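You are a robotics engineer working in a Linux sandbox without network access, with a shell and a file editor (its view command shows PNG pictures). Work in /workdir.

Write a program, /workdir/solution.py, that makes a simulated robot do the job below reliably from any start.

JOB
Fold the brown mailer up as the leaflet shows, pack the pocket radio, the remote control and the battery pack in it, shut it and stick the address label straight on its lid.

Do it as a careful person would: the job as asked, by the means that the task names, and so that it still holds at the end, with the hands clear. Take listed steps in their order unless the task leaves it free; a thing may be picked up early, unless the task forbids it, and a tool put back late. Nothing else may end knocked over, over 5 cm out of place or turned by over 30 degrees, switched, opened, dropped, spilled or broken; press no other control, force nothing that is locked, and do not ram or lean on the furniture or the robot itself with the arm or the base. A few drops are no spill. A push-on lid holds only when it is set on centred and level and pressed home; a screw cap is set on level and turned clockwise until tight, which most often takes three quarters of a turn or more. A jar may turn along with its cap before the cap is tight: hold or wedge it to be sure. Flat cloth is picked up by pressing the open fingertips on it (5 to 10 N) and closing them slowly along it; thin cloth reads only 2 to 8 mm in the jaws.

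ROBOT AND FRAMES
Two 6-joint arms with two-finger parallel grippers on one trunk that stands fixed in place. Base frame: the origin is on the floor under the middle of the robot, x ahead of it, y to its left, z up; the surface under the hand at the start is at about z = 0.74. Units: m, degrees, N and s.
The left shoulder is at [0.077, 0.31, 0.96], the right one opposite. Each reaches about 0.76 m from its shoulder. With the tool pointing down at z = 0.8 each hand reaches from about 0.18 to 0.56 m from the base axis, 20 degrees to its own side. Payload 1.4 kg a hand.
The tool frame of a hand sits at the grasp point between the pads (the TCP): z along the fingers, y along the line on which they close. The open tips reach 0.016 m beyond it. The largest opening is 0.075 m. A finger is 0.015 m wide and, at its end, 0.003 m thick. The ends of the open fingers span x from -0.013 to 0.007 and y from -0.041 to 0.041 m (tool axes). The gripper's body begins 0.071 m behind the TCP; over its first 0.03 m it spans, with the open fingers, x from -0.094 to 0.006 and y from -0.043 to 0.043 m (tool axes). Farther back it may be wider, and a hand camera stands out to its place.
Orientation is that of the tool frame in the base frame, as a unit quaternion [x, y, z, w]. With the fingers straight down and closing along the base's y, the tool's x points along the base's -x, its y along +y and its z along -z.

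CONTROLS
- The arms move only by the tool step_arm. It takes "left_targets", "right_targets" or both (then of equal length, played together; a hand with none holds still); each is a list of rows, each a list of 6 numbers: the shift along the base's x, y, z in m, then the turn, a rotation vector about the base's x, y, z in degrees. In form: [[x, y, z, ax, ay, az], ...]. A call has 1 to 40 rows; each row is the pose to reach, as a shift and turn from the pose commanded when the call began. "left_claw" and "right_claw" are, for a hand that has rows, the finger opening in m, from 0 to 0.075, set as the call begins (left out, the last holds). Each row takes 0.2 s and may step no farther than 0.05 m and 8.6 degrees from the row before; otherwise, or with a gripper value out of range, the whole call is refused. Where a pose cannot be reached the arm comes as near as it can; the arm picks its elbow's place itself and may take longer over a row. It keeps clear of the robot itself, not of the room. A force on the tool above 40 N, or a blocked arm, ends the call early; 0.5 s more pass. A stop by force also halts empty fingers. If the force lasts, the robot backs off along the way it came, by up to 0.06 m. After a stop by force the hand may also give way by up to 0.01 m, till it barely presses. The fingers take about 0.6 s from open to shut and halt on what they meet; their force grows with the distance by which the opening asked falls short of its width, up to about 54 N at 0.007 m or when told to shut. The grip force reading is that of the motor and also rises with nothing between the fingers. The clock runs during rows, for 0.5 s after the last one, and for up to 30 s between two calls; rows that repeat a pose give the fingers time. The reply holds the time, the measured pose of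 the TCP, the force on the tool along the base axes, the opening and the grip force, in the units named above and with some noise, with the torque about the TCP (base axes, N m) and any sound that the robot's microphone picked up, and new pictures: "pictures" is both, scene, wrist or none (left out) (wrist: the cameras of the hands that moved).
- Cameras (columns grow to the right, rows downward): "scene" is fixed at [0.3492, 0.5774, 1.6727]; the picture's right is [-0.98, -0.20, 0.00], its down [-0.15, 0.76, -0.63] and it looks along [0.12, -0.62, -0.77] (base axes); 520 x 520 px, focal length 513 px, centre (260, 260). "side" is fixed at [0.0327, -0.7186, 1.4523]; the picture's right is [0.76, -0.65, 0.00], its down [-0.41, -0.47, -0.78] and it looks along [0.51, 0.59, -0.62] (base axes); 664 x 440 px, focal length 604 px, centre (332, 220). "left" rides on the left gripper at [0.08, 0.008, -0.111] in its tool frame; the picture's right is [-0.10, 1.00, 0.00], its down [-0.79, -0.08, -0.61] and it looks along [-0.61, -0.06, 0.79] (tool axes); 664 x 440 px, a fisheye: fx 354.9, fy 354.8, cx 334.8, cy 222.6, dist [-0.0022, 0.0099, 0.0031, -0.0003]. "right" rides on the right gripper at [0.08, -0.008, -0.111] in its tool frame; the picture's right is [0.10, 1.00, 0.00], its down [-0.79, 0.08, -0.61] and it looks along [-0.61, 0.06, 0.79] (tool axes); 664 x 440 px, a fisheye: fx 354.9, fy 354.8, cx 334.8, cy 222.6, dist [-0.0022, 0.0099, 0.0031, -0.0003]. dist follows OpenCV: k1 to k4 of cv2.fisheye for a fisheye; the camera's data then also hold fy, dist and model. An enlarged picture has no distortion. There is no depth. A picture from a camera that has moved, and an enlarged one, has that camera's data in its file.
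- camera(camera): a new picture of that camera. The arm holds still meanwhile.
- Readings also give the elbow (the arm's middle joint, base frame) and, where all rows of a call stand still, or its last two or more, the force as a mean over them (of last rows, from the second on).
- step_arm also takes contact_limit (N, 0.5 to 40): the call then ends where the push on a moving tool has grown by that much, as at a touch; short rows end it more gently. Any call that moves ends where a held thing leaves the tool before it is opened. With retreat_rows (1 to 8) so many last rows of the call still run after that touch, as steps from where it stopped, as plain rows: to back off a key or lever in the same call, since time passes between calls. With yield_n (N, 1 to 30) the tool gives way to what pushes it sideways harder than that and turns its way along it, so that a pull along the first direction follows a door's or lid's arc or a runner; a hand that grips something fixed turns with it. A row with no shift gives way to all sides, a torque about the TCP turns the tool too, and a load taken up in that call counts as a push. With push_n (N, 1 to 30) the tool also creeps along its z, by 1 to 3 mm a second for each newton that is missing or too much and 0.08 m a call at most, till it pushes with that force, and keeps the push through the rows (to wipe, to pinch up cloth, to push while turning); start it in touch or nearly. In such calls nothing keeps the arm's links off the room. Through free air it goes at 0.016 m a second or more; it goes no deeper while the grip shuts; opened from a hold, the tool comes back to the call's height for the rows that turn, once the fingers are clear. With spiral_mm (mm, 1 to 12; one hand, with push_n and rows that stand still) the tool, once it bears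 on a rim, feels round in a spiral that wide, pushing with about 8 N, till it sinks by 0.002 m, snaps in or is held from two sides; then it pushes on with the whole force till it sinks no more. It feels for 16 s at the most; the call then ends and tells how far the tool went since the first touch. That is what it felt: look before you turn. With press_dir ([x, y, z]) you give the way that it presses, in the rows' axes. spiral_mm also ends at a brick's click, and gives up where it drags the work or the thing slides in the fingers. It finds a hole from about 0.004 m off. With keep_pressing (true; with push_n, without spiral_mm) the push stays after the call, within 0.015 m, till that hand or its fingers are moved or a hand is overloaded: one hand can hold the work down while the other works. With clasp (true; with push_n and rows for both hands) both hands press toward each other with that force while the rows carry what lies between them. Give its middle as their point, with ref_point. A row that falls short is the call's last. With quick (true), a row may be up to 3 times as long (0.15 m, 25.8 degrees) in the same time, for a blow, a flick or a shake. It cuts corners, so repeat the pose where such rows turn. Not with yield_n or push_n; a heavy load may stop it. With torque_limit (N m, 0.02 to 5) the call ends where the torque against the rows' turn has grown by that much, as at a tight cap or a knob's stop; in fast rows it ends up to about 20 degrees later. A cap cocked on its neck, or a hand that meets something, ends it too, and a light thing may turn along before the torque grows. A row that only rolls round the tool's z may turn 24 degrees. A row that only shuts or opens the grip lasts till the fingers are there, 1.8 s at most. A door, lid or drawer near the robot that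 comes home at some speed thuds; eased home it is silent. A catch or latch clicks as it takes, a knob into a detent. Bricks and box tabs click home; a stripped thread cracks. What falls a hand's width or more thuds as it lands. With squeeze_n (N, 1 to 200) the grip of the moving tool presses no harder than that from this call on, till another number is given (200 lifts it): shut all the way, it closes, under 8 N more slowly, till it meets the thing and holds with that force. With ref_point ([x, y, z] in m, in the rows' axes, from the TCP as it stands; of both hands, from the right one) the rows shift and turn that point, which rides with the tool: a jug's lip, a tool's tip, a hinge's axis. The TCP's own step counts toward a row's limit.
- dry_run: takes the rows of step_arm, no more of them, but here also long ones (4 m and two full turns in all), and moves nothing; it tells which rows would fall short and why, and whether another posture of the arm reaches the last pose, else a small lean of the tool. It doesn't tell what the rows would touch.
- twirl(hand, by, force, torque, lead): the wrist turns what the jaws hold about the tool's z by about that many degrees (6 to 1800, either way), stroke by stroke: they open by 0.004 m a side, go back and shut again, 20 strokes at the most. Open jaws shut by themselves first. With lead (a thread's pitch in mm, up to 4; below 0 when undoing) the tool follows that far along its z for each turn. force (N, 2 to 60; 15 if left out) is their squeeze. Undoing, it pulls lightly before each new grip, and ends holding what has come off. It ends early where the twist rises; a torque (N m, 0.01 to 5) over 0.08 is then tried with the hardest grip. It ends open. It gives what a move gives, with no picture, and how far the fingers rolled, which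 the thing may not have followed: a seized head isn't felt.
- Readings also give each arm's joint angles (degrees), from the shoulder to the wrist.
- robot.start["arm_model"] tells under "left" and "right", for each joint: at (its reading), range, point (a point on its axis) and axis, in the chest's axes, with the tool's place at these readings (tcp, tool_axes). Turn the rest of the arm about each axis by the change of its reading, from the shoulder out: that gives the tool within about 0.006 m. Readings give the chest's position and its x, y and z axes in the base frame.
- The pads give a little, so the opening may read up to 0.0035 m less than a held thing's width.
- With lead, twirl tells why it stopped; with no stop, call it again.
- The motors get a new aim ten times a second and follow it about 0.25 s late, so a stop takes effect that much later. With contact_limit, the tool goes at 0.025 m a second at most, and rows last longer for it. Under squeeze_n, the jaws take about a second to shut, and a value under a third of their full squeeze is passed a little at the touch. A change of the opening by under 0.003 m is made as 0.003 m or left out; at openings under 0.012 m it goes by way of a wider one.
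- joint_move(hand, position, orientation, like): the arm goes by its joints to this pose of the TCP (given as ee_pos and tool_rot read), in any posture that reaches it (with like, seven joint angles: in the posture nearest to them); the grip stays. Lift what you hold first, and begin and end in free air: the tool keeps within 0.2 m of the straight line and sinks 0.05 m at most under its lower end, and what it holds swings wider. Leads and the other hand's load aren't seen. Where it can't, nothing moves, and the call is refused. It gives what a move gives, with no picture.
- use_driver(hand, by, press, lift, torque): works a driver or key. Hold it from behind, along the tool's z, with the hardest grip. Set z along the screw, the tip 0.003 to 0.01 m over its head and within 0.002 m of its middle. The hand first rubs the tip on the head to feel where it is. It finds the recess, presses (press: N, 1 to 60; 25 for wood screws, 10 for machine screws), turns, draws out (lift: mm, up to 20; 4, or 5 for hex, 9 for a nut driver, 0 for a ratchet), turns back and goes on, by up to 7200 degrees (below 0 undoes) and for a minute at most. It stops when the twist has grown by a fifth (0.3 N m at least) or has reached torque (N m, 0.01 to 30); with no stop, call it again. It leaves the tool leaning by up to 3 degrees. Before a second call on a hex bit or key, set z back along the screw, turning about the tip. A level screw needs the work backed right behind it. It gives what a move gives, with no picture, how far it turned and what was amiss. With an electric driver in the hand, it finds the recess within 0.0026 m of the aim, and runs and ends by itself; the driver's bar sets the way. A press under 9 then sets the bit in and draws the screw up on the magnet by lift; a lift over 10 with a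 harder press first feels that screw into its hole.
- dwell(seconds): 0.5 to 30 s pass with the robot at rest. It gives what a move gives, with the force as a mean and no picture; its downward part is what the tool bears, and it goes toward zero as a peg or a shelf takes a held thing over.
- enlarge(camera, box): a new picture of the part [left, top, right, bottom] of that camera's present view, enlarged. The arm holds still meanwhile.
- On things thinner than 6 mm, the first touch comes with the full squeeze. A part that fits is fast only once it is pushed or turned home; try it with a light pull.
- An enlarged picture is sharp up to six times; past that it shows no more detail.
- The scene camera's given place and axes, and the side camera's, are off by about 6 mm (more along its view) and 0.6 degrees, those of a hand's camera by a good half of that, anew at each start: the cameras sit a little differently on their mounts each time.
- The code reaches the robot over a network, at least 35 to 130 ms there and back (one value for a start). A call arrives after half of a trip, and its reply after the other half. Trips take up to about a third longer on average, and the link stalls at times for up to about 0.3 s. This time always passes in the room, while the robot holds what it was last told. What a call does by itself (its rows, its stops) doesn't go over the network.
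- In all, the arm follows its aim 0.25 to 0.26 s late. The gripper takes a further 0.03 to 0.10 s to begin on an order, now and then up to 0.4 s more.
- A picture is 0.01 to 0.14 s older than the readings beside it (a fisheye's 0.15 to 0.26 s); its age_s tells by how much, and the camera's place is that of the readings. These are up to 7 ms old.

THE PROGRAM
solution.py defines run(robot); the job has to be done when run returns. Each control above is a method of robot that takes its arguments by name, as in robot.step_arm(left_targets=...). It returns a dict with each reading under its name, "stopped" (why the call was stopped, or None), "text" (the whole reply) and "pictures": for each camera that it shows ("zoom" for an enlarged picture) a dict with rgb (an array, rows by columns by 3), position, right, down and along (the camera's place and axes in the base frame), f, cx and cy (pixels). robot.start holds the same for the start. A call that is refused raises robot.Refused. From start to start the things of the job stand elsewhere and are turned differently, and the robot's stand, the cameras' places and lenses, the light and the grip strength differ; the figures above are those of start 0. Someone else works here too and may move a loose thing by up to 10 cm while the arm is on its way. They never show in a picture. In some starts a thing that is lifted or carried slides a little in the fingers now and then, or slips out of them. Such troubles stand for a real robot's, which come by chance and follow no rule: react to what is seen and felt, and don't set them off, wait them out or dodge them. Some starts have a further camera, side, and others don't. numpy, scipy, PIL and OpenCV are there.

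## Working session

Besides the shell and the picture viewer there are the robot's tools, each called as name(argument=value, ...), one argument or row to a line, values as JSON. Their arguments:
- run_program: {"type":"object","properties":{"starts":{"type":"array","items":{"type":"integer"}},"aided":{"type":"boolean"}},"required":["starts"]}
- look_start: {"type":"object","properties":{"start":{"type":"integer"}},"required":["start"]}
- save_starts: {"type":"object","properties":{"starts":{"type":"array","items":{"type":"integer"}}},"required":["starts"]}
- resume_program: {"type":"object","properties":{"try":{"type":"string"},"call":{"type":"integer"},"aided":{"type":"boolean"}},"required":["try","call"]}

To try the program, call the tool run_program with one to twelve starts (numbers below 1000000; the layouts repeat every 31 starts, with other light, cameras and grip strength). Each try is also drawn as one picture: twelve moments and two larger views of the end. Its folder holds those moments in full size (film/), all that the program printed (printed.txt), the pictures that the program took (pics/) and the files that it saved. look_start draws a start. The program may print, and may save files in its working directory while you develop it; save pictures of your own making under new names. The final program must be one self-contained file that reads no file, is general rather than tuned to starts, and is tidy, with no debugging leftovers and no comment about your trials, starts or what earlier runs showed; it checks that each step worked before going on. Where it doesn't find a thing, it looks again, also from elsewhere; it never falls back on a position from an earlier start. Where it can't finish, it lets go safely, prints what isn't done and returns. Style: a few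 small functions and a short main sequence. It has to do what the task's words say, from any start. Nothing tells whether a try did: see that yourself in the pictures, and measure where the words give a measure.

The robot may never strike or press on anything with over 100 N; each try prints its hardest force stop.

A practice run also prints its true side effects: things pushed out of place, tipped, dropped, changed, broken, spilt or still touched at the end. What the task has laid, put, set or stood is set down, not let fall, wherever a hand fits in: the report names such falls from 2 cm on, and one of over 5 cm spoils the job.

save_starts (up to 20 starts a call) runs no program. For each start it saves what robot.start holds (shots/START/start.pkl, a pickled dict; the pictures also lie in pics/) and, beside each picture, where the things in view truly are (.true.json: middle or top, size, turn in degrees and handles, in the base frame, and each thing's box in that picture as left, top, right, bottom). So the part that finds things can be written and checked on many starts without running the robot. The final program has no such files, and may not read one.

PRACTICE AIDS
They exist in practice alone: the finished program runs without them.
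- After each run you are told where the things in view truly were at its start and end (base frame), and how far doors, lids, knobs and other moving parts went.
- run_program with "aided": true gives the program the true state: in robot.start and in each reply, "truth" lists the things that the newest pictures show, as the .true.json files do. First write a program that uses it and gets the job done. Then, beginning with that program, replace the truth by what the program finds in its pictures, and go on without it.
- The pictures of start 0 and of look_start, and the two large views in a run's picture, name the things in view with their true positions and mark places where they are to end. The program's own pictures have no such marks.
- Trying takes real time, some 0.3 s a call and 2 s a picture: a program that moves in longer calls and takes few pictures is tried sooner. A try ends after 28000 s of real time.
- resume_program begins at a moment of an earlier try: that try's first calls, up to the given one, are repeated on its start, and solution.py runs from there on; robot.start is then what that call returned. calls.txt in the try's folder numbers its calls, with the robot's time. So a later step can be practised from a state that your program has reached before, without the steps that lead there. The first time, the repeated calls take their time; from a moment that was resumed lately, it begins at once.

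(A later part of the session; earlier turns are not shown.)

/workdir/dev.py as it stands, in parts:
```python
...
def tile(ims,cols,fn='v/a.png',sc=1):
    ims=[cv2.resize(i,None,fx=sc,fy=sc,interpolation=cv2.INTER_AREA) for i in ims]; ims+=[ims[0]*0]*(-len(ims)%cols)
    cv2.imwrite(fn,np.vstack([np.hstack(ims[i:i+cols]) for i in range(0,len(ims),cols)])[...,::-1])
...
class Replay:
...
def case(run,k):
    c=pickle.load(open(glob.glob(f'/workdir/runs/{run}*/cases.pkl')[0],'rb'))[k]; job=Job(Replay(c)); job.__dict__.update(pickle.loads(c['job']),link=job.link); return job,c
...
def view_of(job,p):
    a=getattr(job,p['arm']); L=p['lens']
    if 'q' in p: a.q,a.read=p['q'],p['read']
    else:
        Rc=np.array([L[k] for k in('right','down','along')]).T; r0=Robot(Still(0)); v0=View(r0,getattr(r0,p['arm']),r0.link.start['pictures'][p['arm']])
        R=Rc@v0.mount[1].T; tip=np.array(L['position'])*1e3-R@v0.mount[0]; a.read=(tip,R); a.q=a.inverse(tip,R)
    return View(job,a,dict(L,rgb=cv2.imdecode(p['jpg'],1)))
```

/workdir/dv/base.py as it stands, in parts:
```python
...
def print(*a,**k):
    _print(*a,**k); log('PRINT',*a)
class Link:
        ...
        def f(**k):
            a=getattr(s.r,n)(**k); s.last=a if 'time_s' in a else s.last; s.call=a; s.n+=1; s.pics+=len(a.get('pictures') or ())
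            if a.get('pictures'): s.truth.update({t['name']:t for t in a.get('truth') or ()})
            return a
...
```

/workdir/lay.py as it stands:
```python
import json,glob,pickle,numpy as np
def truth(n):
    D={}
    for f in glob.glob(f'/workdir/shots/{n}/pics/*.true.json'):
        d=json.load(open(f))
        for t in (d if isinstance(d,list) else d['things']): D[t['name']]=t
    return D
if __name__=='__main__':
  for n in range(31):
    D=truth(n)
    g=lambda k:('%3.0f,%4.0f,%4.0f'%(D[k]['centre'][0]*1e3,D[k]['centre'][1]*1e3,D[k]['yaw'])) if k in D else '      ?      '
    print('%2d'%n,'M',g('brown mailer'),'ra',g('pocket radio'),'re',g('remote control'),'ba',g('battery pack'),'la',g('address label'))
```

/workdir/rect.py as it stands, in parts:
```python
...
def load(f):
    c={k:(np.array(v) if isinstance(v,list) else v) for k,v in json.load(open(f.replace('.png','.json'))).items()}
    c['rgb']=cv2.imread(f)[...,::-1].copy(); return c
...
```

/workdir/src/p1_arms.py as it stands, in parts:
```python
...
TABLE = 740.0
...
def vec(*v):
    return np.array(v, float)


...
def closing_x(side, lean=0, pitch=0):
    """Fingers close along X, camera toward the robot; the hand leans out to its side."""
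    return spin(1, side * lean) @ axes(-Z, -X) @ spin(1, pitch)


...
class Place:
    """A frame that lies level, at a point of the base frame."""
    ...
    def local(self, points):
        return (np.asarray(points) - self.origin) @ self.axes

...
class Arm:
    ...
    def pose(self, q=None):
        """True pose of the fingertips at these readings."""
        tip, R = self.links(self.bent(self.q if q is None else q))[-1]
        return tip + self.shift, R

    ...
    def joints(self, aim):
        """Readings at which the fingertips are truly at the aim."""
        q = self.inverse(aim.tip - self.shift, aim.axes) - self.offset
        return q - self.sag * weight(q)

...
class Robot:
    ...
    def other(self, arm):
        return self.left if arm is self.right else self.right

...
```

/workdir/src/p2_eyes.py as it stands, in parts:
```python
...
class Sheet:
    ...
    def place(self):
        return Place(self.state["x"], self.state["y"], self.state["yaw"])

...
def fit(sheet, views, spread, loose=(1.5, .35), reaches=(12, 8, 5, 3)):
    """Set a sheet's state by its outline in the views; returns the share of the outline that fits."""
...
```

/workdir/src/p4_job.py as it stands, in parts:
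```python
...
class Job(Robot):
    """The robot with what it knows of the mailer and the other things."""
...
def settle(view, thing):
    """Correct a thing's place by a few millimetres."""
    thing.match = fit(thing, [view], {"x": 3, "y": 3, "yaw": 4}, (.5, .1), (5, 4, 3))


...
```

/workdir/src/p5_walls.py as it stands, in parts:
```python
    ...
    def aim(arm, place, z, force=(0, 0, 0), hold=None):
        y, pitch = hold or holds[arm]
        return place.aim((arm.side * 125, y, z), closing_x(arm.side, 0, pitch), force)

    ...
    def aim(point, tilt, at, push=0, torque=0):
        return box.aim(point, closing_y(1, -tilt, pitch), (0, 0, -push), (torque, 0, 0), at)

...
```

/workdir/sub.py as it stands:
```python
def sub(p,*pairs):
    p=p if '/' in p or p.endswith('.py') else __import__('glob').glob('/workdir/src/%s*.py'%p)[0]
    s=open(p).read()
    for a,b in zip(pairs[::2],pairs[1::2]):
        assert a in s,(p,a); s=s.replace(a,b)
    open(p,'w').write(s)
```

```bash
cd /workdir && sed -n '/^STEP 8/,$p' runs/139_start116/log.txt | awk '/PRINT/{n++} n<2' | cut -c1-190 | sed 's/  */ /g'| grep -v withdraw | head -60; grep FIND runs/139_start116/log.txt
```

```text
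STEP 8 lay_label
NEAR 46 lies_at:842<label_on_lid:1797<lay_label: True [85.3 80.2] -83 m0.33
 #475 t812 find:863<lay_label:1817 R[ 439 -131 229]>[ 442 -131 229] o74.4 f[0 0 0] s2 
NEAR 46 spot_in:848<find:865<lay_label:1817 True [ 1.9 -0.9] -95 m0.86
FIND 47 1 address label [ 408.5 -474.3 -94.6] [-19.5 -7.3 -0.6]
 #477 t815 lay_label:1820 L[-192 -26 150]>[-190 -27 150] o75.0 f[-2 -1 2] s2 R[188 -44 150]>[185 -43 149] o74.4 f[0 0 1] s2 
LOOK 48 #479 lay_label:1820 m0.93 0.3s [412.6 -5.7 -82.2] > [412.9 -5.5 -82.2] err [-12.1 -3.5 -0.2] fr=90>90(?)~1 ba=90>90(?)~0 li=91>91(?)~0 fl=89>89(?)~0 Lfrea=90>90(90)~1 Rfrea=90>90
 #480 t818 shift_box:1446<lay_label:1821 L[-140 2 100]>[-140 -1 99] o35.0 f[ 0 -1 1] s4 R[140 2 100]>[139 2 99] o34.4 f[ 0 -1 2] s4 
 #481 t820 shift_box:1447<lay_label:1821 L[-102 2 36]>[-101 1 35] o0.0 f[ 8 1 -1] s11 R[102 2 36]>[100 2 37] o0.0 f[-8 1 0] s8 
 #482 t822 shift_box:1449<lay_label:1821 L[-102 2 36]>[-101 0 36] o0.0 f[8 1 0] s6 R[102 2 36]>[98 3 36] o0.0 f[-6 -2 2] s7 
 #483 t824 shift_box:1450<lay_label:1821 L[-140 2 100]>[-139 2 100] o0.0 f[-1 -1 2] s4 R[140 2 100]>[139 3 100] o0.0 f[ 1 -1 1] s3 
 #484 t826 shift_box:1451<lay_label:1821 L[-193 15 150]>[-191 14 149] o75.0 f[-2 0 2] s5 R[174 -83 150]>[175 -83 149] o75.0 f[0 0 0] s3 
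LOOK 49 #486 shift_box:1451<lay_label:1821 m0.94 0.4s [430. 0. -70.] > [430.7 -2.1 -69.8] err [-11.3 -3.1 -0.8] fr=90>90(?)~1 ba=90>90(?)~0 li=91>91(?)~0 fl=89>89(?)~0 Lfrea=90>90(90)~1
 #487 t829 peel_label:1779<lay_label:1822 L[-516 51 220]>[-516 48 218] o75.0 f[0 0 2] s2 
 #488 t833 peel_label:1780<lay_label:1822 R[ 451 -250 151]>[ 449 -251 141] o26.0 f[1 0 1] s3 
 #490 t835 peel_label:1786<lay_label:1822 R[ 453 -253 81]>[ 457 -251 88] o26.0 f[0 0 0] s4 
 #491 t836 peel_label:1787<lay_label:1822 R[ 462 -233 81]>[ 463 -231 91] o26.0 f[1 1 0] s3 
 #492 t838 peel_label:1788<lay_label:1822 R[ 462 -233 81]>[ 464 -231 90] o0.0 f[3 2 0] s2 
 #493 t839 peel_label:1790<lay_label:1822 R[ 461 -232 85]>[ 462 -231 92] o0.0 f[ 1 1 -1] s2 
 #494 t841 peel_label:1790<lay_label:1822 R[ 459 -231 90]>[ 461 -231 99] o0.0 f[2 3 0] s2 
 #495 t843 peel_label:1790<lay_label:1822 R[ 458 -231 100]>[ 460 -228 109] o0.0 f[3 3 0] s3 
 #496 t844 peel_label:1790<lay_label:1822 R[ 458 -231 110]>[ 460 -228 120] o0.0 f[2 2 0] s2 
 #497 t846 peel_label:1790<lay_label:1822 R[ 458 -231 125]>[ 459 -228 132] o0.0 f[2 1 0] s2 
 #498 t848 peel_label:1790<lay_label:1822 R[ 460 -232 141]>[ 462 -231 148] o0.0 f[1 1 1] s3 
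 #499 t851 peel_label:1790<lay_label:1822 R[ 462 -233 181]>[ 463 -232 188] o0.0 f[3 2 1] s3 
 #500 t854 lay_label:1827 R[ 62 -52 199]>[ 64 -49 208] o0.0 f[-2 4 2] s3 
 #501 t857 lay_label:1828 L[-193 16 150]>[-193 13 149] o75.0 f[0 0 1] s2 
LOOK 50 #502 lay_label:1829 m0.93 0.1s [430.7 -2.1 -69.8] > [430.5 -1.5 -69.8] err [-11.5 -2.5 -0.8] fr=90>90(?)~1 ba=90>90(?)~0 li=91>91(91)~0 fl=89>89(?)~0 Lfrea=90>90(90)~1 Rfrea=90>9
 #503 t859 lay_label:1830 R[ 62 -32 164]>[ 63 -32 165] o0.0 f[-1 1 0] s2 
 #504 t863 lay_label:1831 R[ 62 -32 79]>[ 62 -32 80] o0.0 f[0 0 0] s2 
NEAR 51 lies_at:842<label_on_lid:1797<lay_label: True [72.2 86.1] -69 m0.30
PRINT lay_label: the label is not on the lid
 #510 t872 L[-193 16 150]>[-192 13 149] o75.0 f[-1 0 2] s1 R[174 -84 150]>[174 -85 151] o75.0 f[0 0 0] s3 
LOOK 52 #512 m0.94 0.2s [430.5 -1.5 -69.8] > [430.9 -1.8 -69.5] err [-11.1 -2.8 -0.5] fr=90>90(?)~1 ba=90>90(?)~0 li=91>91(?)~0 fl=89>89(?)~0 Lfrea=90>90(90)~1 Rfrea=90>90(90)~1 Lbaea=9
NEAR 53 lies_at:842<label_on_lid:1797<lay_label: True [71.7 85.9] -70 m0.31
 #514 t875 find:863<lay_label:1817 R[ 399 -243 229]>[ 400 -245 228] o75.0 f[0 0 1] s1 
NEAR 53 spot_in:848<find:865<lay_label:1817 True [2.1 1.4] -95 m0.95
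FIND 54 1 address label [ 408.3 -474.6 -94.9] [-19.7 -7.6 -0.9]
 #516 t878 lay_label:1820 L[-192 17 150]>[-192 16 151] o75.0 f[0 0 1] s2 R[174 -84 150]>[177 -86 148] o75.0 f[-1 1 -1] s2 
LOOK 55 #518 lay_label:1820 m0.94 0.3s [430.9 -1.8 -69.5] > [431.3 -2.1 -69.7] err [-10.7 -3.1 -0.7] fr=90>90(?)~1 ba=90>90(?)~0 li=91>91(?)~0 fl=89>89(?)~0 Lfrea=90>90(90)~1 Rfrea=90>90
 #519 t881 peel_label:1779<lay_label:1822 L[-516 51 220]>[-516 52 220] o75.0 f[ 0 0 -1] s3 
 #520 t885 peel_label:1780<lay_label:1822 R[ 450 -252 151]>[ 445 -256 146] o26.4 f[7 8 1] s2 
 #522 t886 peel_label:1786<lay_label:1822 R[ 453 -254 81]>[ 456 -254 87] o26.4 f[2 2 0] s3 
 #523 t888 peel_label:1787<lay_label:1822 R[ 462 -234 81]>[ 464 -233 86] o26.4 f[ 0 0 -1] s2 
 #524 t890 peel_label:1788<lay_label:1822 R[ 462 -234 81]>[ 465 -232 86] o0.0 f[ 0 -1 -1] s3 
 #525 t891 peel_label:1790<lay_label:1822 R[ 461 -233 85]>[ 462 -232 88] o0.0 f[1 1 0] s3 
 #526 t893 peel_label:1790<lay_label:1822 R[ 459 -233 90]>[ 460 -229 95] o0.0 f[-1 -2 0] s2 
 #527 t894 peel_label:1790<lay_label:1822 R[ 458 -232 100]>[ 461 -229 106] o0.0 f[1 0 0] s3 
 #528 t896 peel_label:1790<lay_label:1822 R[ 458 -232 110]>[ 461 -228 114] o0.0 f[ 1 -1 1] s3 
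 #529 t898 peel_label:1790<lay_label:1822 R[ 458 -232 125]>[ 461 -229 129] o0.0 f[1 0 1] s2 
 #530 t900 peel_label:1790<lay_label:1822 R[ 460 -233 141]>[ 464 -231 146] o0.0 f[ 1 -1 1] s2 
 #531 t903 peel_label:1790<lay_label:1822 R[ 462 -234 181]>[ 464 -232 184] o0.0 f[1 0 1] s2 
 #532 t906 lay_label:1827 R[ 62 -52 199]>[ 64 -50 204] o0.0 f[-2 4 1] s3 
 #533 t909 lay_label:1828 L[-192 16 150]>[-190 16 151] o75.0 f[0 0 0] s2 
LOOK 56 #534 lay_label:1829 m0.93 0.1s [431.3 -2.1 -69.7] > [430.8 -1.4 -70. ] err [-11.2 -2.4 -1. ] fr=90>90(?)~1 ba=90>90(?)~0 li=91>91(91)~0 fl=89>89(?)~0 Lfrea=90>90(90)~1 Rfrea=90>9
 #535 t911 lay_label:1830 R[ 62 -32 164]>[ 64 -29 166] o0.0 f[-1 2 -1] s3 
 #536 t915 lay_label:1831 R[ 62 -32 79]>[ 62 -31 80] o0.0 f[0 0 2] s1 
NEAR 57 lies_at:842<label_on_lid:1797<lay_label: True [72.1 86. ] -69 m0.30
FIND 0 4 pocket radio [277.3 217.4 -77.1] [-10.7   1.4  -1.1]
FIND 0 4 remote control [400.8 268.2 -92.7] [-11.2  -2.8  -1.7]
FIND 0 4 battery pack [473.3 206.4 -53.5] [-9.7 -1.6 -0.5]
FIND 1 3 address label [ 406.7 -473.4  -95. ] [-21.3  -6.4  -1. ]
FIND 25 1 pocket radio [277.2 218.1 -77. ] [-10.8   2.1  -1. ]
FIND 29 1 remote control [399.9 269.2 -92.5] [-12.1  -1.8  -1.5]
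FIND 33 1 battery pack [474.3 208.  -53.7] [-8.7 -0.  -0.7]
FIND 36 1 battery pack [419.5 314.4 -61.6] [-10.5   2.4  -0.6]
FIND 47 1 address label [ 408.5 -474.3  -94.6] [-19.5  -7.3  -0.6]
FIND 54 1 address label [ 408.3 -474.6  -94.9] [-19.7  -7.6  -0.9]
FIND 60 1 address label [ 408.5 -474.5  -94.8] [-19.5  -7.5  -0.8]
FIND 66 1 address label [ 409.3 -474.4  -94.9] [-18.7  -7.4  -0.9]
FIND 72 1 address label [ 409.2 -475.4  -95.1] [-18.8  -8.4  -1.1]
```

```bash
cd /workdir && ls runs/139_start116/pics | grep -E "^(47[4-9]|48[89]|49[0-9]|52[0-3])" | grep png; ls runs/139_start116/film; cat src/p3_survey.py; for r in runs/13[5689]_*; do echo -n "$(basename $r) "; grep -E "^FIND.*label" $r/log.txt | sed -n 2p | sed 's/.*label//; s/  */ /g' | tr '\n' ' '; grep -E "^LOOK.*lay_label" $r/log.txt | head -1 | sed -E 's/.*err (\[[^]]*\]).*/\1/; s/  */ /g' | tr '\n' ' '; grep END $r/log.txt | grep -o "adla[^]]*\][-+0-9]*" | sed 's/  */ /g'; echo; done | grep .
```

```text
489_right.png
522_left.png
523_right.png
00_0s.png
01_48s.png
02_84s.png
03_143s.png
04_203s.png
05_284s.png
06_395s.png
07_543s.png
08_706s.png
09_872s.png
10_1019s.png
11_1077s.png


# ---------------------------------------------------------------- calibration

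STAGE = Place(370, -45, -90)
SEEN_TIPS = np.array([[4, -39.2, -1], [4, 39.2, -1]])    # ends of the open fingers as a camera shows them
ARM_SPREAD = np.r_[.8, 1.2, 1.2, 3, 2, 2, [2] * 3, [.3] * 3, 10, 7, 4, .4, .3, .5]


def survey_poses(side):
    """Poses over the table that vary every joint; both hands can take them at once."""
    return [STAGE.aim((side * x, y, z), tool) for x, y, z, tool in (
        (130, -30, 190, closing_x(side, 15, -5)),
        (110, 30, 130, closing_x(side, 50, -10)),
        (115, 70, 125, closing_y(side, -12, -32)),
        (120, -60, 125, closing_y(side, -10, -15)),
        (125, 20, 135, closing_y(side, 38, -15)),
        (120, -10, 125, closing_x(side, 20, -35)),
        (130, -20, 140, closing_x(side, 8, 12)))]


def fingertip_pixels(views):
    """Where the open fingers end in a hand's pictures: the top of what is dark in all of them."""
    light, (tip, R) = np.exp(np.max([view.light for view in views], 0)), views[-1].arm.pose(views[-1].q)
    ends = []
    for u, v in views[-1].project(tip + SEEN_TIPS @ R.T).astype(int):
        patch = light[v - 25:v + 25, u - 25:u + 25]
        dark = patch < (np.median(patch[:8]) + np.percentile(patch[-12:], 10)) / 2
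        labels = cv2.connectedComponents(dark.astype(np.uint8))[1]
        rows, columns = np.nonzero(labels == np.bincount(labels[-1], dark[-1]).argmax())
        top = rows < rows.min() + 8
        ends.append((columns[top].mean() + u - 24.5, rows[top].mean() + v - 24.5))
    return np.array(ends)


def adjust_arms(arms, mailer, views):
    """Find the arms' errors that make all views of the flat mailer agree; returns the worst misfit."""
    last = {view.arm: view for view in views}
    ends = {arm: fingertip_pixels([view for view in views if view.arm is arm]) for arm in arms}

    def misfits(values):
        for arm, part in zip(arms, values[3:].reshape(2, -1)):
            arm.offset, arm.mounting, arm.shift, sag = np.split(part, [6, 12, 15])
            arm.sag = SAG + np.r_[0, sag, 0, 0]
        mailer.put(*values[:3])
        for view in views:
            view.locate()
        return [misfit(view, mailer, mailer.state, view.found) for view in views]

    def residual(values):
        errors = [.3 * errors for errors in misfits(values)]
        for arm in arms:
            tip, R = arm.pose(last[arm].q)
            errors.append(2 * (last[arm].project(tip + SEEN_TIPS @ R.T) - ends[arm]).ravel())
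        return np.concatenate(errors)

    values = mean = np.r_[mailer.place.pose, np.zeros(2 * len(ARM_SPREAD))]
    for scale in (30, 10, 5, 3, 2):
        values = solve(residual, values, mean, np.r_[40, 40, 10, ARM_SPREAD, ARM_SPREAD], scale)[0]
    worst = max(np.median(abs(errors)) for errors in misfits(values))
    for arm in arms:
        arm.aim = Aim(*arm.pose(), np.zeros(6))
    return worst


def calibrate(robot, mailer, views):
    """Match each view with the flat mailer, first roughly and then by the arms' improved model."""
    for least in (1, 3, 5):
        good = []
        for view in views:
            view.locate()
            view.hide_arms()
            if least == 1:
                search(mailer, view, (150, -550), (850, 450), range(-160, -19, 5), 5, .5)
            if fit(mailer, [view], {}, (12, 3), (40, 30, 22, 16, 10, 6, 4, 3)) > .7 and view.found[0].sum() > 50:
                good.append(view)
        if min(sum(view.arm is arm for view in good) for arm in robot.arms) < least:
            raise Trouble("the flat mailer was not seen well")
        worst = adjust_arms(robot.arms, mailer, good)
    if worst > 2.5:
        raise Trouble("the views of the mailer do not agree")


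def table_edge(views):
    """The x at which the dark floor gives way to the table."""
    xs = np.arange(150, 430, 3.)
    grid = np.stack(np.meshgrid(xs, np.arange(-500, 500, 10), [TABLE]), -1)[:, :, 0]
    total = count = 0
    for view in views:
        pixels = view.project(grid)
        seen = sample(view.clear * ((view.tint("brown") < .7) | (view.light < 4.2)), pixels)
        total, count = total + (seen * np.clip(sample(view.light, pixels), 4, 4.6)).sum(0), count + seen.sum(0)
    light = (total + 4) / (count + 1)
    return xs[2 + np.argmax(light[4:] - light[:-4])]
135_start0  [ 524.8 -480.1 -98.8] [ -9.2 -14.1 -0.8] [-0.2 -9.1 -0.7] adla[17. -2. 69.]+0
135_start11  [ 533.1 -384.2 -60.2] [ 1.1 -5.2 0.8] [ 3.1 -2.3 -0.1] adla[17. 5. 69.]-2
135_start12  [ 441.4 -499.6 -90.5] [-2.6 -9.6 -0.5] [-0.3 -4.8 -0.6] adla[15. 1. 69.]-1
135_start2  [ 496.5 -508.7 -100.1] [-7.5 -8.7 -1.1] [-0.1 -5.2 -1.1] adla[21. 1. 69.]+0
135_start3 adla[299. 3. 75.]-24
135_start4  [ 399.3 -512.3 -83.2] [ 2.3 -2.3 0.8] [-1.5 2.6 0.3] adla[20. 3. 69.]-1
135_start6  [ 482.4 -516.4 -94.1] [ 3.4 -0.4 -0.1] [ 6.7 2.1 -0.2] adla[19. 0. 69.]+0
135_start9  [ 472.4 -515.1 -70.7] [ 3.4 -1.1 1.3] [2. 3.3 0.2] adla[ 466. -214. 75.]-11
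136_start17  [ 546.4 -453.2 -57.6] [-4.6 -5.2 0.4] [-1.6 -3. -0.1] adla[21. -4. 69.]-1
136_start18 adla[ 333. -266. 75.]-27
136_start19  [ 379.9 -316.9 -82.4] [-5.1 -3.9 -0.4] [-4.1 -0.4 0.2] adla[16. 1. 69.]+0
136_start20  [ 590.5 -305.6 -103.9] [-1.5 -4.6 -0.9] [ 3.6 -1.6 -0.4] adla[20. -1. 69.]+0
136_start25  [ 510.7 -330. -127. ] [ 5.7 -6. -1. ] [13.4 -2.7 0.2] adla[17. -3. 69.]+0
136_start27  [ 395.4 -330.4 -83.7] [ 2.4 -4.4 0.3] [ 2.6 -1.1 0. ] adla[19. 2. 69.]-1
136_start28  [ 448.4 -496.8 -64.1] [-9.6 -6.8 -0.1] [-7.1 -3.1 -0.5] adla[21. -5. 69.]-2
136_start3  [ 489.4 -312.2 -94.1] [ 2.4 -4.2 -0.1] [ 4.2 -1.6 -0.4] adla[18. -2. 69.]-2
138_start10  [ 518.8 -377.7 -107.2] [-3.2 -4.7 -0.2] [ 0.6 -1. -0.5] adla[21. 0. 69.]+0
138_start13  [ 536.3 -422.5 -102.3] [-11.7 -9.5 -0.3] [-8.3 -4.1 -0.4] adla[16. -0. 69.]+0
138_start15  [ 478.4 -493.1 -86.3] [ -0.6 -12.1 -0.3] [ 5.9 -5.4 -0.6] adla[17. -1. 69.]-1
138_start16  [ 406.6 -373.3 -65.5] [ 0.6 -4.3 0.5] [ 4.6 -1.1 -0.3] adla[19. -0. 69.]+0
138_start21  [ 426.9 -448.9 -69. ] [-2.1 -9.9 0. ] [ 1.1 -5.3 -0.8] adla[18. 0. 69.]+0
138_start22  [ 441.1 -409.4 -57.5] [ -0.9 -12.4 -0.5] [ 3.2 -8.5 -1. ] adla[17. -2. 69.]-1
139_start107  [ 450.7 -434. -70.9] [ 1.7 -6. 0.1] [ 4.3 -2. -0.4] adla[17. 1. 69.]-1
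139_start116  [ 408.5 -474.3 -94.6] [-19.5 -7.3 -0.6] [-12.1 -3.5 -0.2] adla[ 432. -181. 75.]-25
139_start117  [ 374.1 -383.9 -63.6] [ -8.9 -10.9 -0.6] [-0.9 -7.1 -0.3] adla[20. -0. 69.]-1
139_start119  [ 419.4 -289.1 -114.5] [-2.6 -7.1 -0.5] [ 0.4 -3.5 -0.3] adla[20. -5. 69.]+0
139_start122  [ 437.8 -386.4 -71.8] [ 3.8 -5.4 0.2] [ 5.6 -1.2 0.3] adla[23. 1. 69.]-1
139_start123  [ 433.2 -469.1 -89.2] [-1.8 -1.1 0.8] [-3.2 2.3 0.9] adla[19. -0. 69.]-1
139_start96  [ 488.7 -313. -94.2] [ 1.7 -6. -0.2] [ 3.2 -2.3 -0.5] adla[18. 0. 69.]+0
139_start99  [ 484.7 -516.1 -93.7] [ 5.7 -0.1 0.3] [7.8 2.2 0.6] adla[18. 4. 69.]-1
```

```bash
cd /workdir && cat > t1.py <<'EOF'
from dev import *
R=lambda f:cv2.imread(f)[...,::-1]
a=R('runs/139_start116/pics/489_right.png')
fs=sorted(glob.glob('runs/139_start116/pics/*_right.png')); print([f[-13:-10] for f in fs[-16:]])
fs2=sorted(glob.glob('runs/139_start99/pics/*_right.png')); print([f[-13:-10] for f in fs2[-10:]])
tile([a,R('runs/139_start116/pics/476_right.png')],2)
EOF
python3 t1.py; grep peel_label runs/139_start{99,123,107}/log.txt | grep -E "178[0678]" | cut -c18-130
```

```text
['568', '571', '574', '598', '601', '604', '607', '631', '634', '637', '640', '664', '667', '670', '673', '696']
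['539', '541', '543', '545', '548', '555', '558', '584', '595', '599']
log.txt:  #504 t853 peel_label:1780<lay_label:1822 R[ 522 -192  151]>[ 520 -195  146] o27.5 f[2 3 3] s3   
log.txt:  #506 t855 peel_label:1786<lay_label:1822 R[ 522 -192   81]>[ 521 -193   83] o27.5 f[1 2 2] s3   
log.txt:  #507 t856 peel_label:1787<lay_label:1822 R[ 530 -172   81]>[ 531 -171   84] o27.5 f[2 3 3] s2   
log.txt:  #508 t858 peel_label:1788<lay_label:1822 R[ 530 -172   81]>[ 531 -170   85] o0.2 f[3 3 3] s4   
/log.txt:  #446 t750 peel_label:1780<lay_label:1822 R[ 464 -220  151]>[ 465 -221  148] o26.1 f[0 0 0] s3   
/log.txt:  #448 t751 peel_label:1786<lay_label:1822 R[ 464 -222   81]>[ 463 -223   80] o26.1 f[-1 -1  0] s3   
/log.txt:  #449 t752 peel_label:1787<lay_label:1822 R[ 472 -201   81]>[ 472 -201   81] o26.1 f[0 1 0] s2   
/log.txt:  #450 t754 peel_label:1788<lay_label:1822 R[ 472 -201   81]>[ 472 -201   82] o0.0 f[-1  0 -1] s3   
/log.txt:  #444 t768 peel_label:1780<lay_label:1822 R[ 454 -190  151]>[ 455 -189  151] o25.9 f[-1 -2  1] s4   
/log.txt:  #446 t770 peel_label:1786<lay_label:1822 R[ 454 -191   81]>[ 455 -190   79] o25.9 f[-1 -1  1] s3   
/log.txt:  #447 t771 peel_label:1787<lay_label:1822 R[ 454 -169   81]>[ 453 -167   78] o25.9 f[ 0 -1  0] s4   
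/log.txt:  #448 t773 peel_label:1788<lay_label:1822 R[ 454 -169   81]>[ 453 -167   83] o0.0 f[-1 -3  0] s3   [ WARN:0@0.269] global loadsave.cpp:275 findDecoder imread_('runs/139_start116/pics/476_right.png'): can't open/read file: check file path/integrity
Traceback (most recent call last):
  File "/workdir/t1.py", line 6, in <module>
    tile([a,R('runs/139_start116/pics/476_right.png')],2)
            ~^^^^^^^^^^^^^^^^^^^^^^^^^^^^^^^^^^^^^^^^
  File "/workdir/t1.py", line 2, in <lambda>
    R=lambda f:cv2.imread(f)[...,::-1]
               ~~~~~~~~~~~~~^^^^^^^^^^
TypeError: 'NoneType' object is not subscriptable
```

View /workdir/v/a.png

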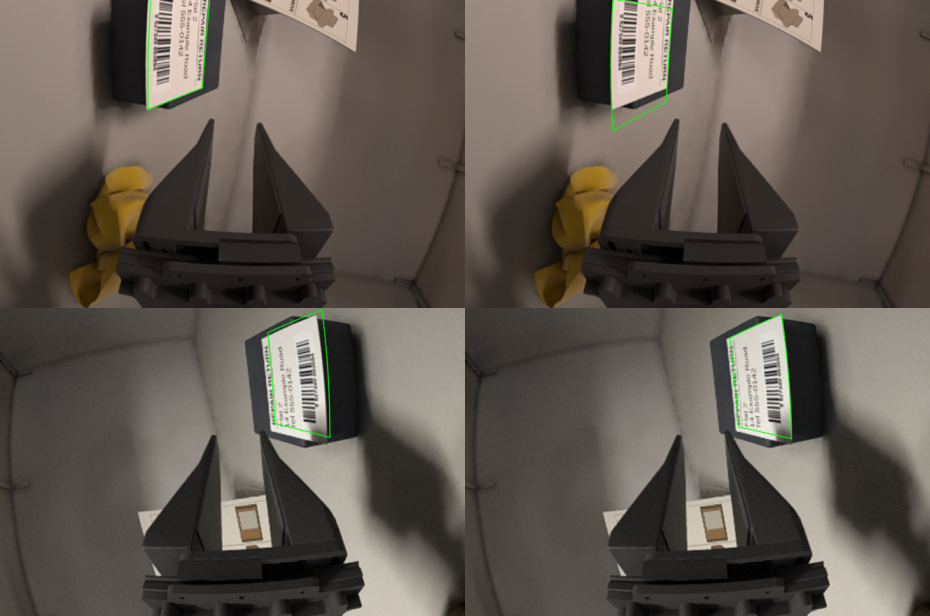

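```bash
cd /workdir && cat > t1.py <<'EOF'
from dev import *
R=lambda f:cv2.imread(f)[...,::-1]
P='runs/139_start116/pics/'
tile([R(P+'574_right.png'),R(P+'568_right.png'),R('runs/139_start99/pics/558_right.png'),R('runs/139_start99/pics/541_right.png')],2,sc=.8)
EOF
python3 t1.py
```

```text
(no output)
```

View /workdir/v/a.png

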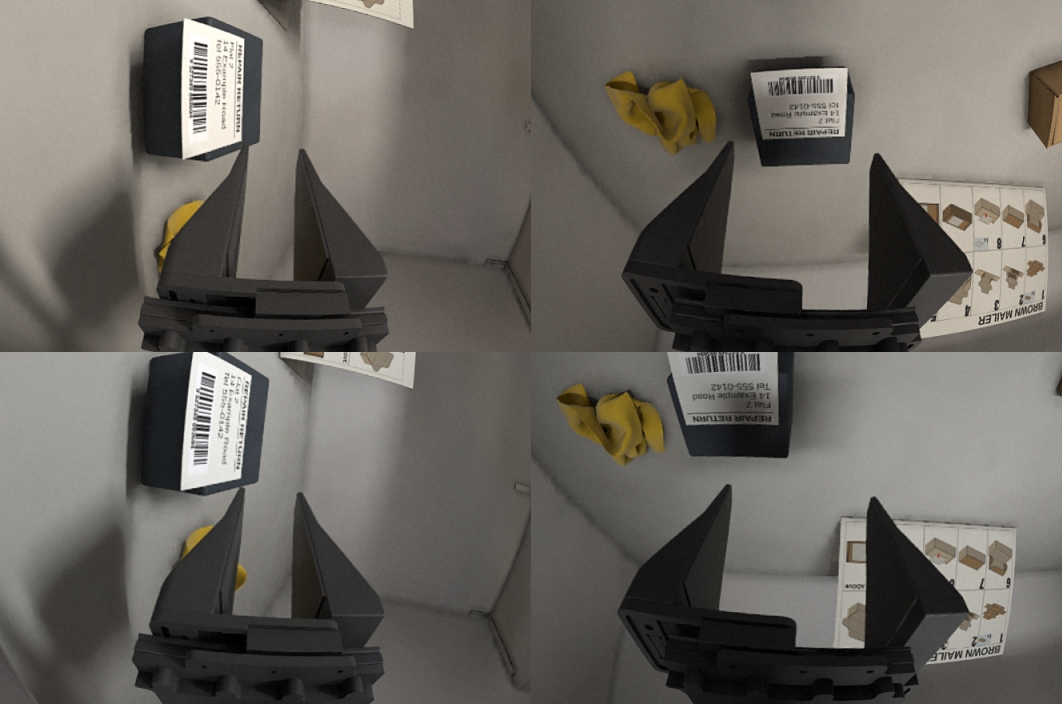

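```bash
cd /workdir && sed -n '150,300p' src/p2_eyes.py | sed -n '/^def misfit/,/^def search/p'; cat runs/139_start116/pics/574_right.json | cut -c1-400
```

```text
def misfit(view, sheet, state, edges):
    found, local, out, pixels, _ = edges
    return ((view.project(sheet.posed(state, local)[0][found]) - pixels) * out).sum(1)


def solve(residual, values, mean, spread, scale):
    """One round of robust least squares with normal priors; returns the values and their doubt."""
    errors = residual(values)
    slopes = np.array([residual(values + 1e-3 * d) - errors for d in np.diag(spread)]).T * 1e3
    step = np.zeros(len(values))
    for _ in range(5):
        weighted = slopes.T * .25 / (1 + ((errors + slopes @ step) / scale) ** 2)
        covariance = np.linalg.inv(weighted @ slopes + np.eye(len(values)))
        step = covariance @ ((mean - values) / spread - weighted @ errors)
    return values + step * spread, np.sqrt(np.diag(covariance)) * spread


def coverage(sheet, views):
    """A measure of how much of its tint, and how little else, a sheet covers in a given state."""
    gains = [((view.tint(sheet.tint) - .55) * view.clear)[::2, ::2] for view in views]

    def cover(state):
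        points = sheet.posed(state)[0]
        return sum((gain * sheet.draw(view.project(points) / 2, gain.shape)).sum() for view, gain in zip(views, gains))

    return cover


def climb(sheet, cover, spread):
    """Move each uncertain value in turn to where the sheet covers best."""
    state = dict(sheet.state)
    for size, name in product((.5, .5, .25, .25, .12, .12), spread):
        if size * spread[name] > 1:
            trials = [{**state, name: state[name] + k * size * spread[name]} for k in range(-4, 5)]
            state = max(trials, key=lambda s: cover(s) - 12 * ((s[name] - sheet.state[name]) / spread[name]) ** 2)
    return state


def fit(sheet, views, spread, loose=(1.5, .35), reaches=(12, 8, 5, 3)):
    """Set a sheet's state by its outline in the views; returns the share of the outline that fits."""
    tints, n = [view.tint(sheet.tint) for view in views], len(spread)
    sizes = np.r_[list(spread.values()), np.tile(np.repeat(loose, 3), len(views))]
    mean = np.r_[[sheet.state[name] for name in spread], np.zeros(6 * len(views))]
    start = climb(sheet, coverage(sheet, views), spread)
    values = np.r_[[start[name] for name in spread], mean[n:]]

    def apply(values):
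        sheet.state.update(zip(spread, map(float, values)))
        for view, nudge in zip(views, values[n:].reshape(-1, 6)):
            view.nudge = nudge

    def residual(values):
        apply(values)
        return np.concatenate([misfit(view, sheet, sheet.state, view.found) for view in views])

    for reach in reaches:
        apply(values)
        for view, tint in zip(views, tints):
            view.found = view.edges(sheet, sheet.state, tint, reach)
        values, doubts = solve(residual, values, mean, sizes, max(1, reach / 4))
    sheet.doubt.update(zip(spread, doubts))
    return (abs(residual(values)) < 2).sum() / max(20, sum(view.found[-1] for view in views))


def search(sheet, view, low, high, yaws, cell, hidden):
{"position": [0.2032, -0.4729, 0.9269], "right": [0.2994, 0.1761, 0.9378], "down": [-0.3293, -0.9034, 0.2748], "along": [0.8955, -0.391, -0.2125], "f": 354.9, "cx": 334.8, "cy": 222.6, "fy": 354.8, "dist": [-0.0022, 0.0099, 0.0031, -0.0003], "model": "fisheye", "age_s": 0.23}
```

```bash
cd /workdir && cat > e.py <<'EOF'
from sub import sub
sub('p2','dict.fromkeys(["x", "y", "yaw", *panels], 0.0)','dict.fromkeys(["x", "y", "z", "yaw", *panels], 0.0)',
'return Place(self.state["x"], self.state["y"], self.state["yaw"])','return Place(self.state["x"], self.state["y"], self.state["yaw"], TABLE + self.state["z"])',
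'vec(state["x"], state["y"], TABLE + self.height))}','vec(state["x"], state["y"], TABLE + self.height + state["z"]))}')
EOF
python3 e.py; cat > t1.py <<'EOF'
from dev import *
import json,re,os
ims=[]
for d in sorted(glob.glob('runs/13[5689]_start*')):
    C=pickle.load(open(d+'/cases.pkl','rb'))
    k=[i for i,c in enumerate(C) if 'lay_label' in c['where'] and 'after' in c]
    if not k: continue
    job,c=case(d[5:],k[0]) if not glob.glob(d+'?*') else (None,None)
    if job is None:
        c=C[k[0]]; job=Job(Replay(c)); job.__dict__.update(pickle.loads(c['job']),link=job.link)
    for s in (job.label,job.mailer): s.state['z']=0.
    L=job.label.place
    for f in sorted(glob.glob(d+'/pics/*_*t.json'))[-150:]:
        j=json.load(open(f)); p=np.array(j['position'])*1e3; 
        if abs(j['right'][2])>.8 and np.linalg.norm(p-L.origin)<330 and (np.array(j['along'])@(L.origin-p))>100: break
    else: print(d,'none'); continue
    arm='left' if 'left' in f else 'right'
    for a in job.arms: a.opening=26
    job.other(getattr(job,arm)).q=job.other(getattr(job,arm)).joints(Place(300, 500 if arm=='right' else -500, -90).aim(220 * Z, closing_x(1)))
    v=view_of(job,dict(arm=arm,lens=j,jpg=np.fromfile(f[:-4]+'png',np.uint8)))
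    t=deepcopy(job.label); settle(v,t); a=L.local(t.place.origin); m0=t.match
    t=deepcopy(job.label); m=fit(t,[v],dict(x=6,y=6,z=6,yaw=3),(.5,.1),(12,8,5,4,3)); b=L.local(t.place.origin)
    print(d[5:],arm,a.round(1)[:2],'m%.2f'%m0,'|',b.round(1),'%.1f'%(t.state['yaw']-L.pose[2]),'m%.2f'%m,vec(*[t.doubt[k] for k in 'xyz']).round(1))
EOF
python3 t1.py 2>&1 | sed 's/  */ /g'
```

```text
135_start0 right [ 0.3 -8.2] m0.98 | [ 0.3 -8.1 -1. ] 0.0 m0.98 [1. 0.7 0.9]
135_start11 right [ 0.1 -3.4] m0.95 | [ 0.1 -3.8 0.1] -0.5 m0.95 [1. 0.8 0.9]
135_start12 right [ 0.6 -3.3] m1.00 | [ 0.6 -3.7 0.2] 0.2 m1.00 [1.1 0.7 0.9]
135_start2 right [ 1.8 -3.2] m0.52 | [ 1.2 -6.6 3.2] 0.0 m0.92 [1.1 0.7 0.9]
135_start4 right [-2. -3.] m1.00 | [-2.1 -4. 0.9] 0.1 m1.00 [1.1 0.7 0.9]
135_start6 right [ 1.3 -0.3] m0.97 | [ 1.4 -1. 0.8] -0.2 m0.95 [1.1 0.7 0.9]
135_start9 right [ 1.5 -2.3] m1.00 | [ 1. -4. 1.3] 0.2 m1.00 [1.8 0.7 1.4]
136_start17 right [ 0.1 -2.8] m1.00 | [-0.8 -5.1 2. ] -0.1 m1.00 [1.7 0.8 1.4]
136_start19 right [ 0.9 -3.9] m0.83 | [ 0.2 -2.5 -2. ] -0.1 m0.85 [1.3 1. 1.2]
136_start20 right [ 0.7 -2. ] m0.84 | [ 0.7 -3.4 1.6] -0.1 m0.98 [1.1 0.7 0.9]
136_start25 left [1.9 9.8] m0.48 | [-2.1 -0.5 9.6] 1.2 m0.77 [1. 0.9 0.9]
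136_start27 right [ 1.2 -5.5] m0.88 | [ 0.8 -4.7 -1.4] -0.2 m0.88 [1.2 0.8 1.1]
136_start28 right [-0.1 -0.2] m0.96 | [-2. -4.4 3.7] 0.3 m0.96 [1.8 0.8 1.4]
136_start3 right [ 1.5 -3.8] m0.92 | [ 1.6 -5. 1.1] 0.2 m0.92 [1.1 0.7 0.9]
138_start10 right [ 1.6 -3.2] m0.82 | [ 1.8 -5.4 2.6] 0.0 m0.95 [1. 0.7 0.9]
138_start13 right [ 0.7 -4. ] m0.73 | [ 0.7 -6.5 2.6] 0.3 m0.95 [1. 0.7 0.9]
138_start15 right [ 0.6 -4.9] m0.94 | [ 0.6 -6. 0.5] 0.3 m0.94 [1.1 0.7 0.9]
138_start16 right [-0.2 -3.1] m0.98 | [-0.2 -3.4 0.1] -0.7 m0.98 [1. 0.7 0.9]
138_start21 right [ 1. -2.5] m0.98 | [ 0.9 -3.9 1.5] -0.3 m1.00 [1.1 0.8 1. ]
138_start22 right [-0.3 -3.2] m1.00 | [-1.1 -5.3 1.7] 0.1 m1.00 [1.7 0.8 1.4]
139_start107 right [ 0.8 -1.8] m0.83 | [ 0.3 -4.4 2.2] -0.4 m0.83 [1.5 0.7 1.3]
139_start116 right [ 5.2 -4. ] m0.69 | [ 6.6 -0.6 -3. ] 0.3 m0.92 [1.2 0.7 0.9]
139_start117 right [-1.1 -3.3] m0.98 | [-1. -1.4 -2.7] 0.2 m0.97 [1. 0.8 0.9]
139_start119 left [0.5 3.1] m0.47 | [-2.5 -4.8 7.1] 0.7 m0.94 [1. 0.8 0.9]
139_start122 right [ 0.2 -3.8] m1.00 | [ 0.1 -5.3 1.2] -0.5 m1.00 [1.1 0.7 0.9]
139_start123 right [ 2.1 -3.5] m1.00 | [ 2.2 -3. -1.1] -0.0 m1.00 [1. 0.7 0.9]
139_start96 right [ 0.6 -4.7] m1.00 | [ 0.7 -4.6 -0.7] -0.2 m1.00 [1. 0.7 0.9]
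139_start99 right [ 1.2 -0.6] m1.00 | [ 1.2 -1.4 0.9] -0.6 m1.00 [1.1 0.7 0.9]
```

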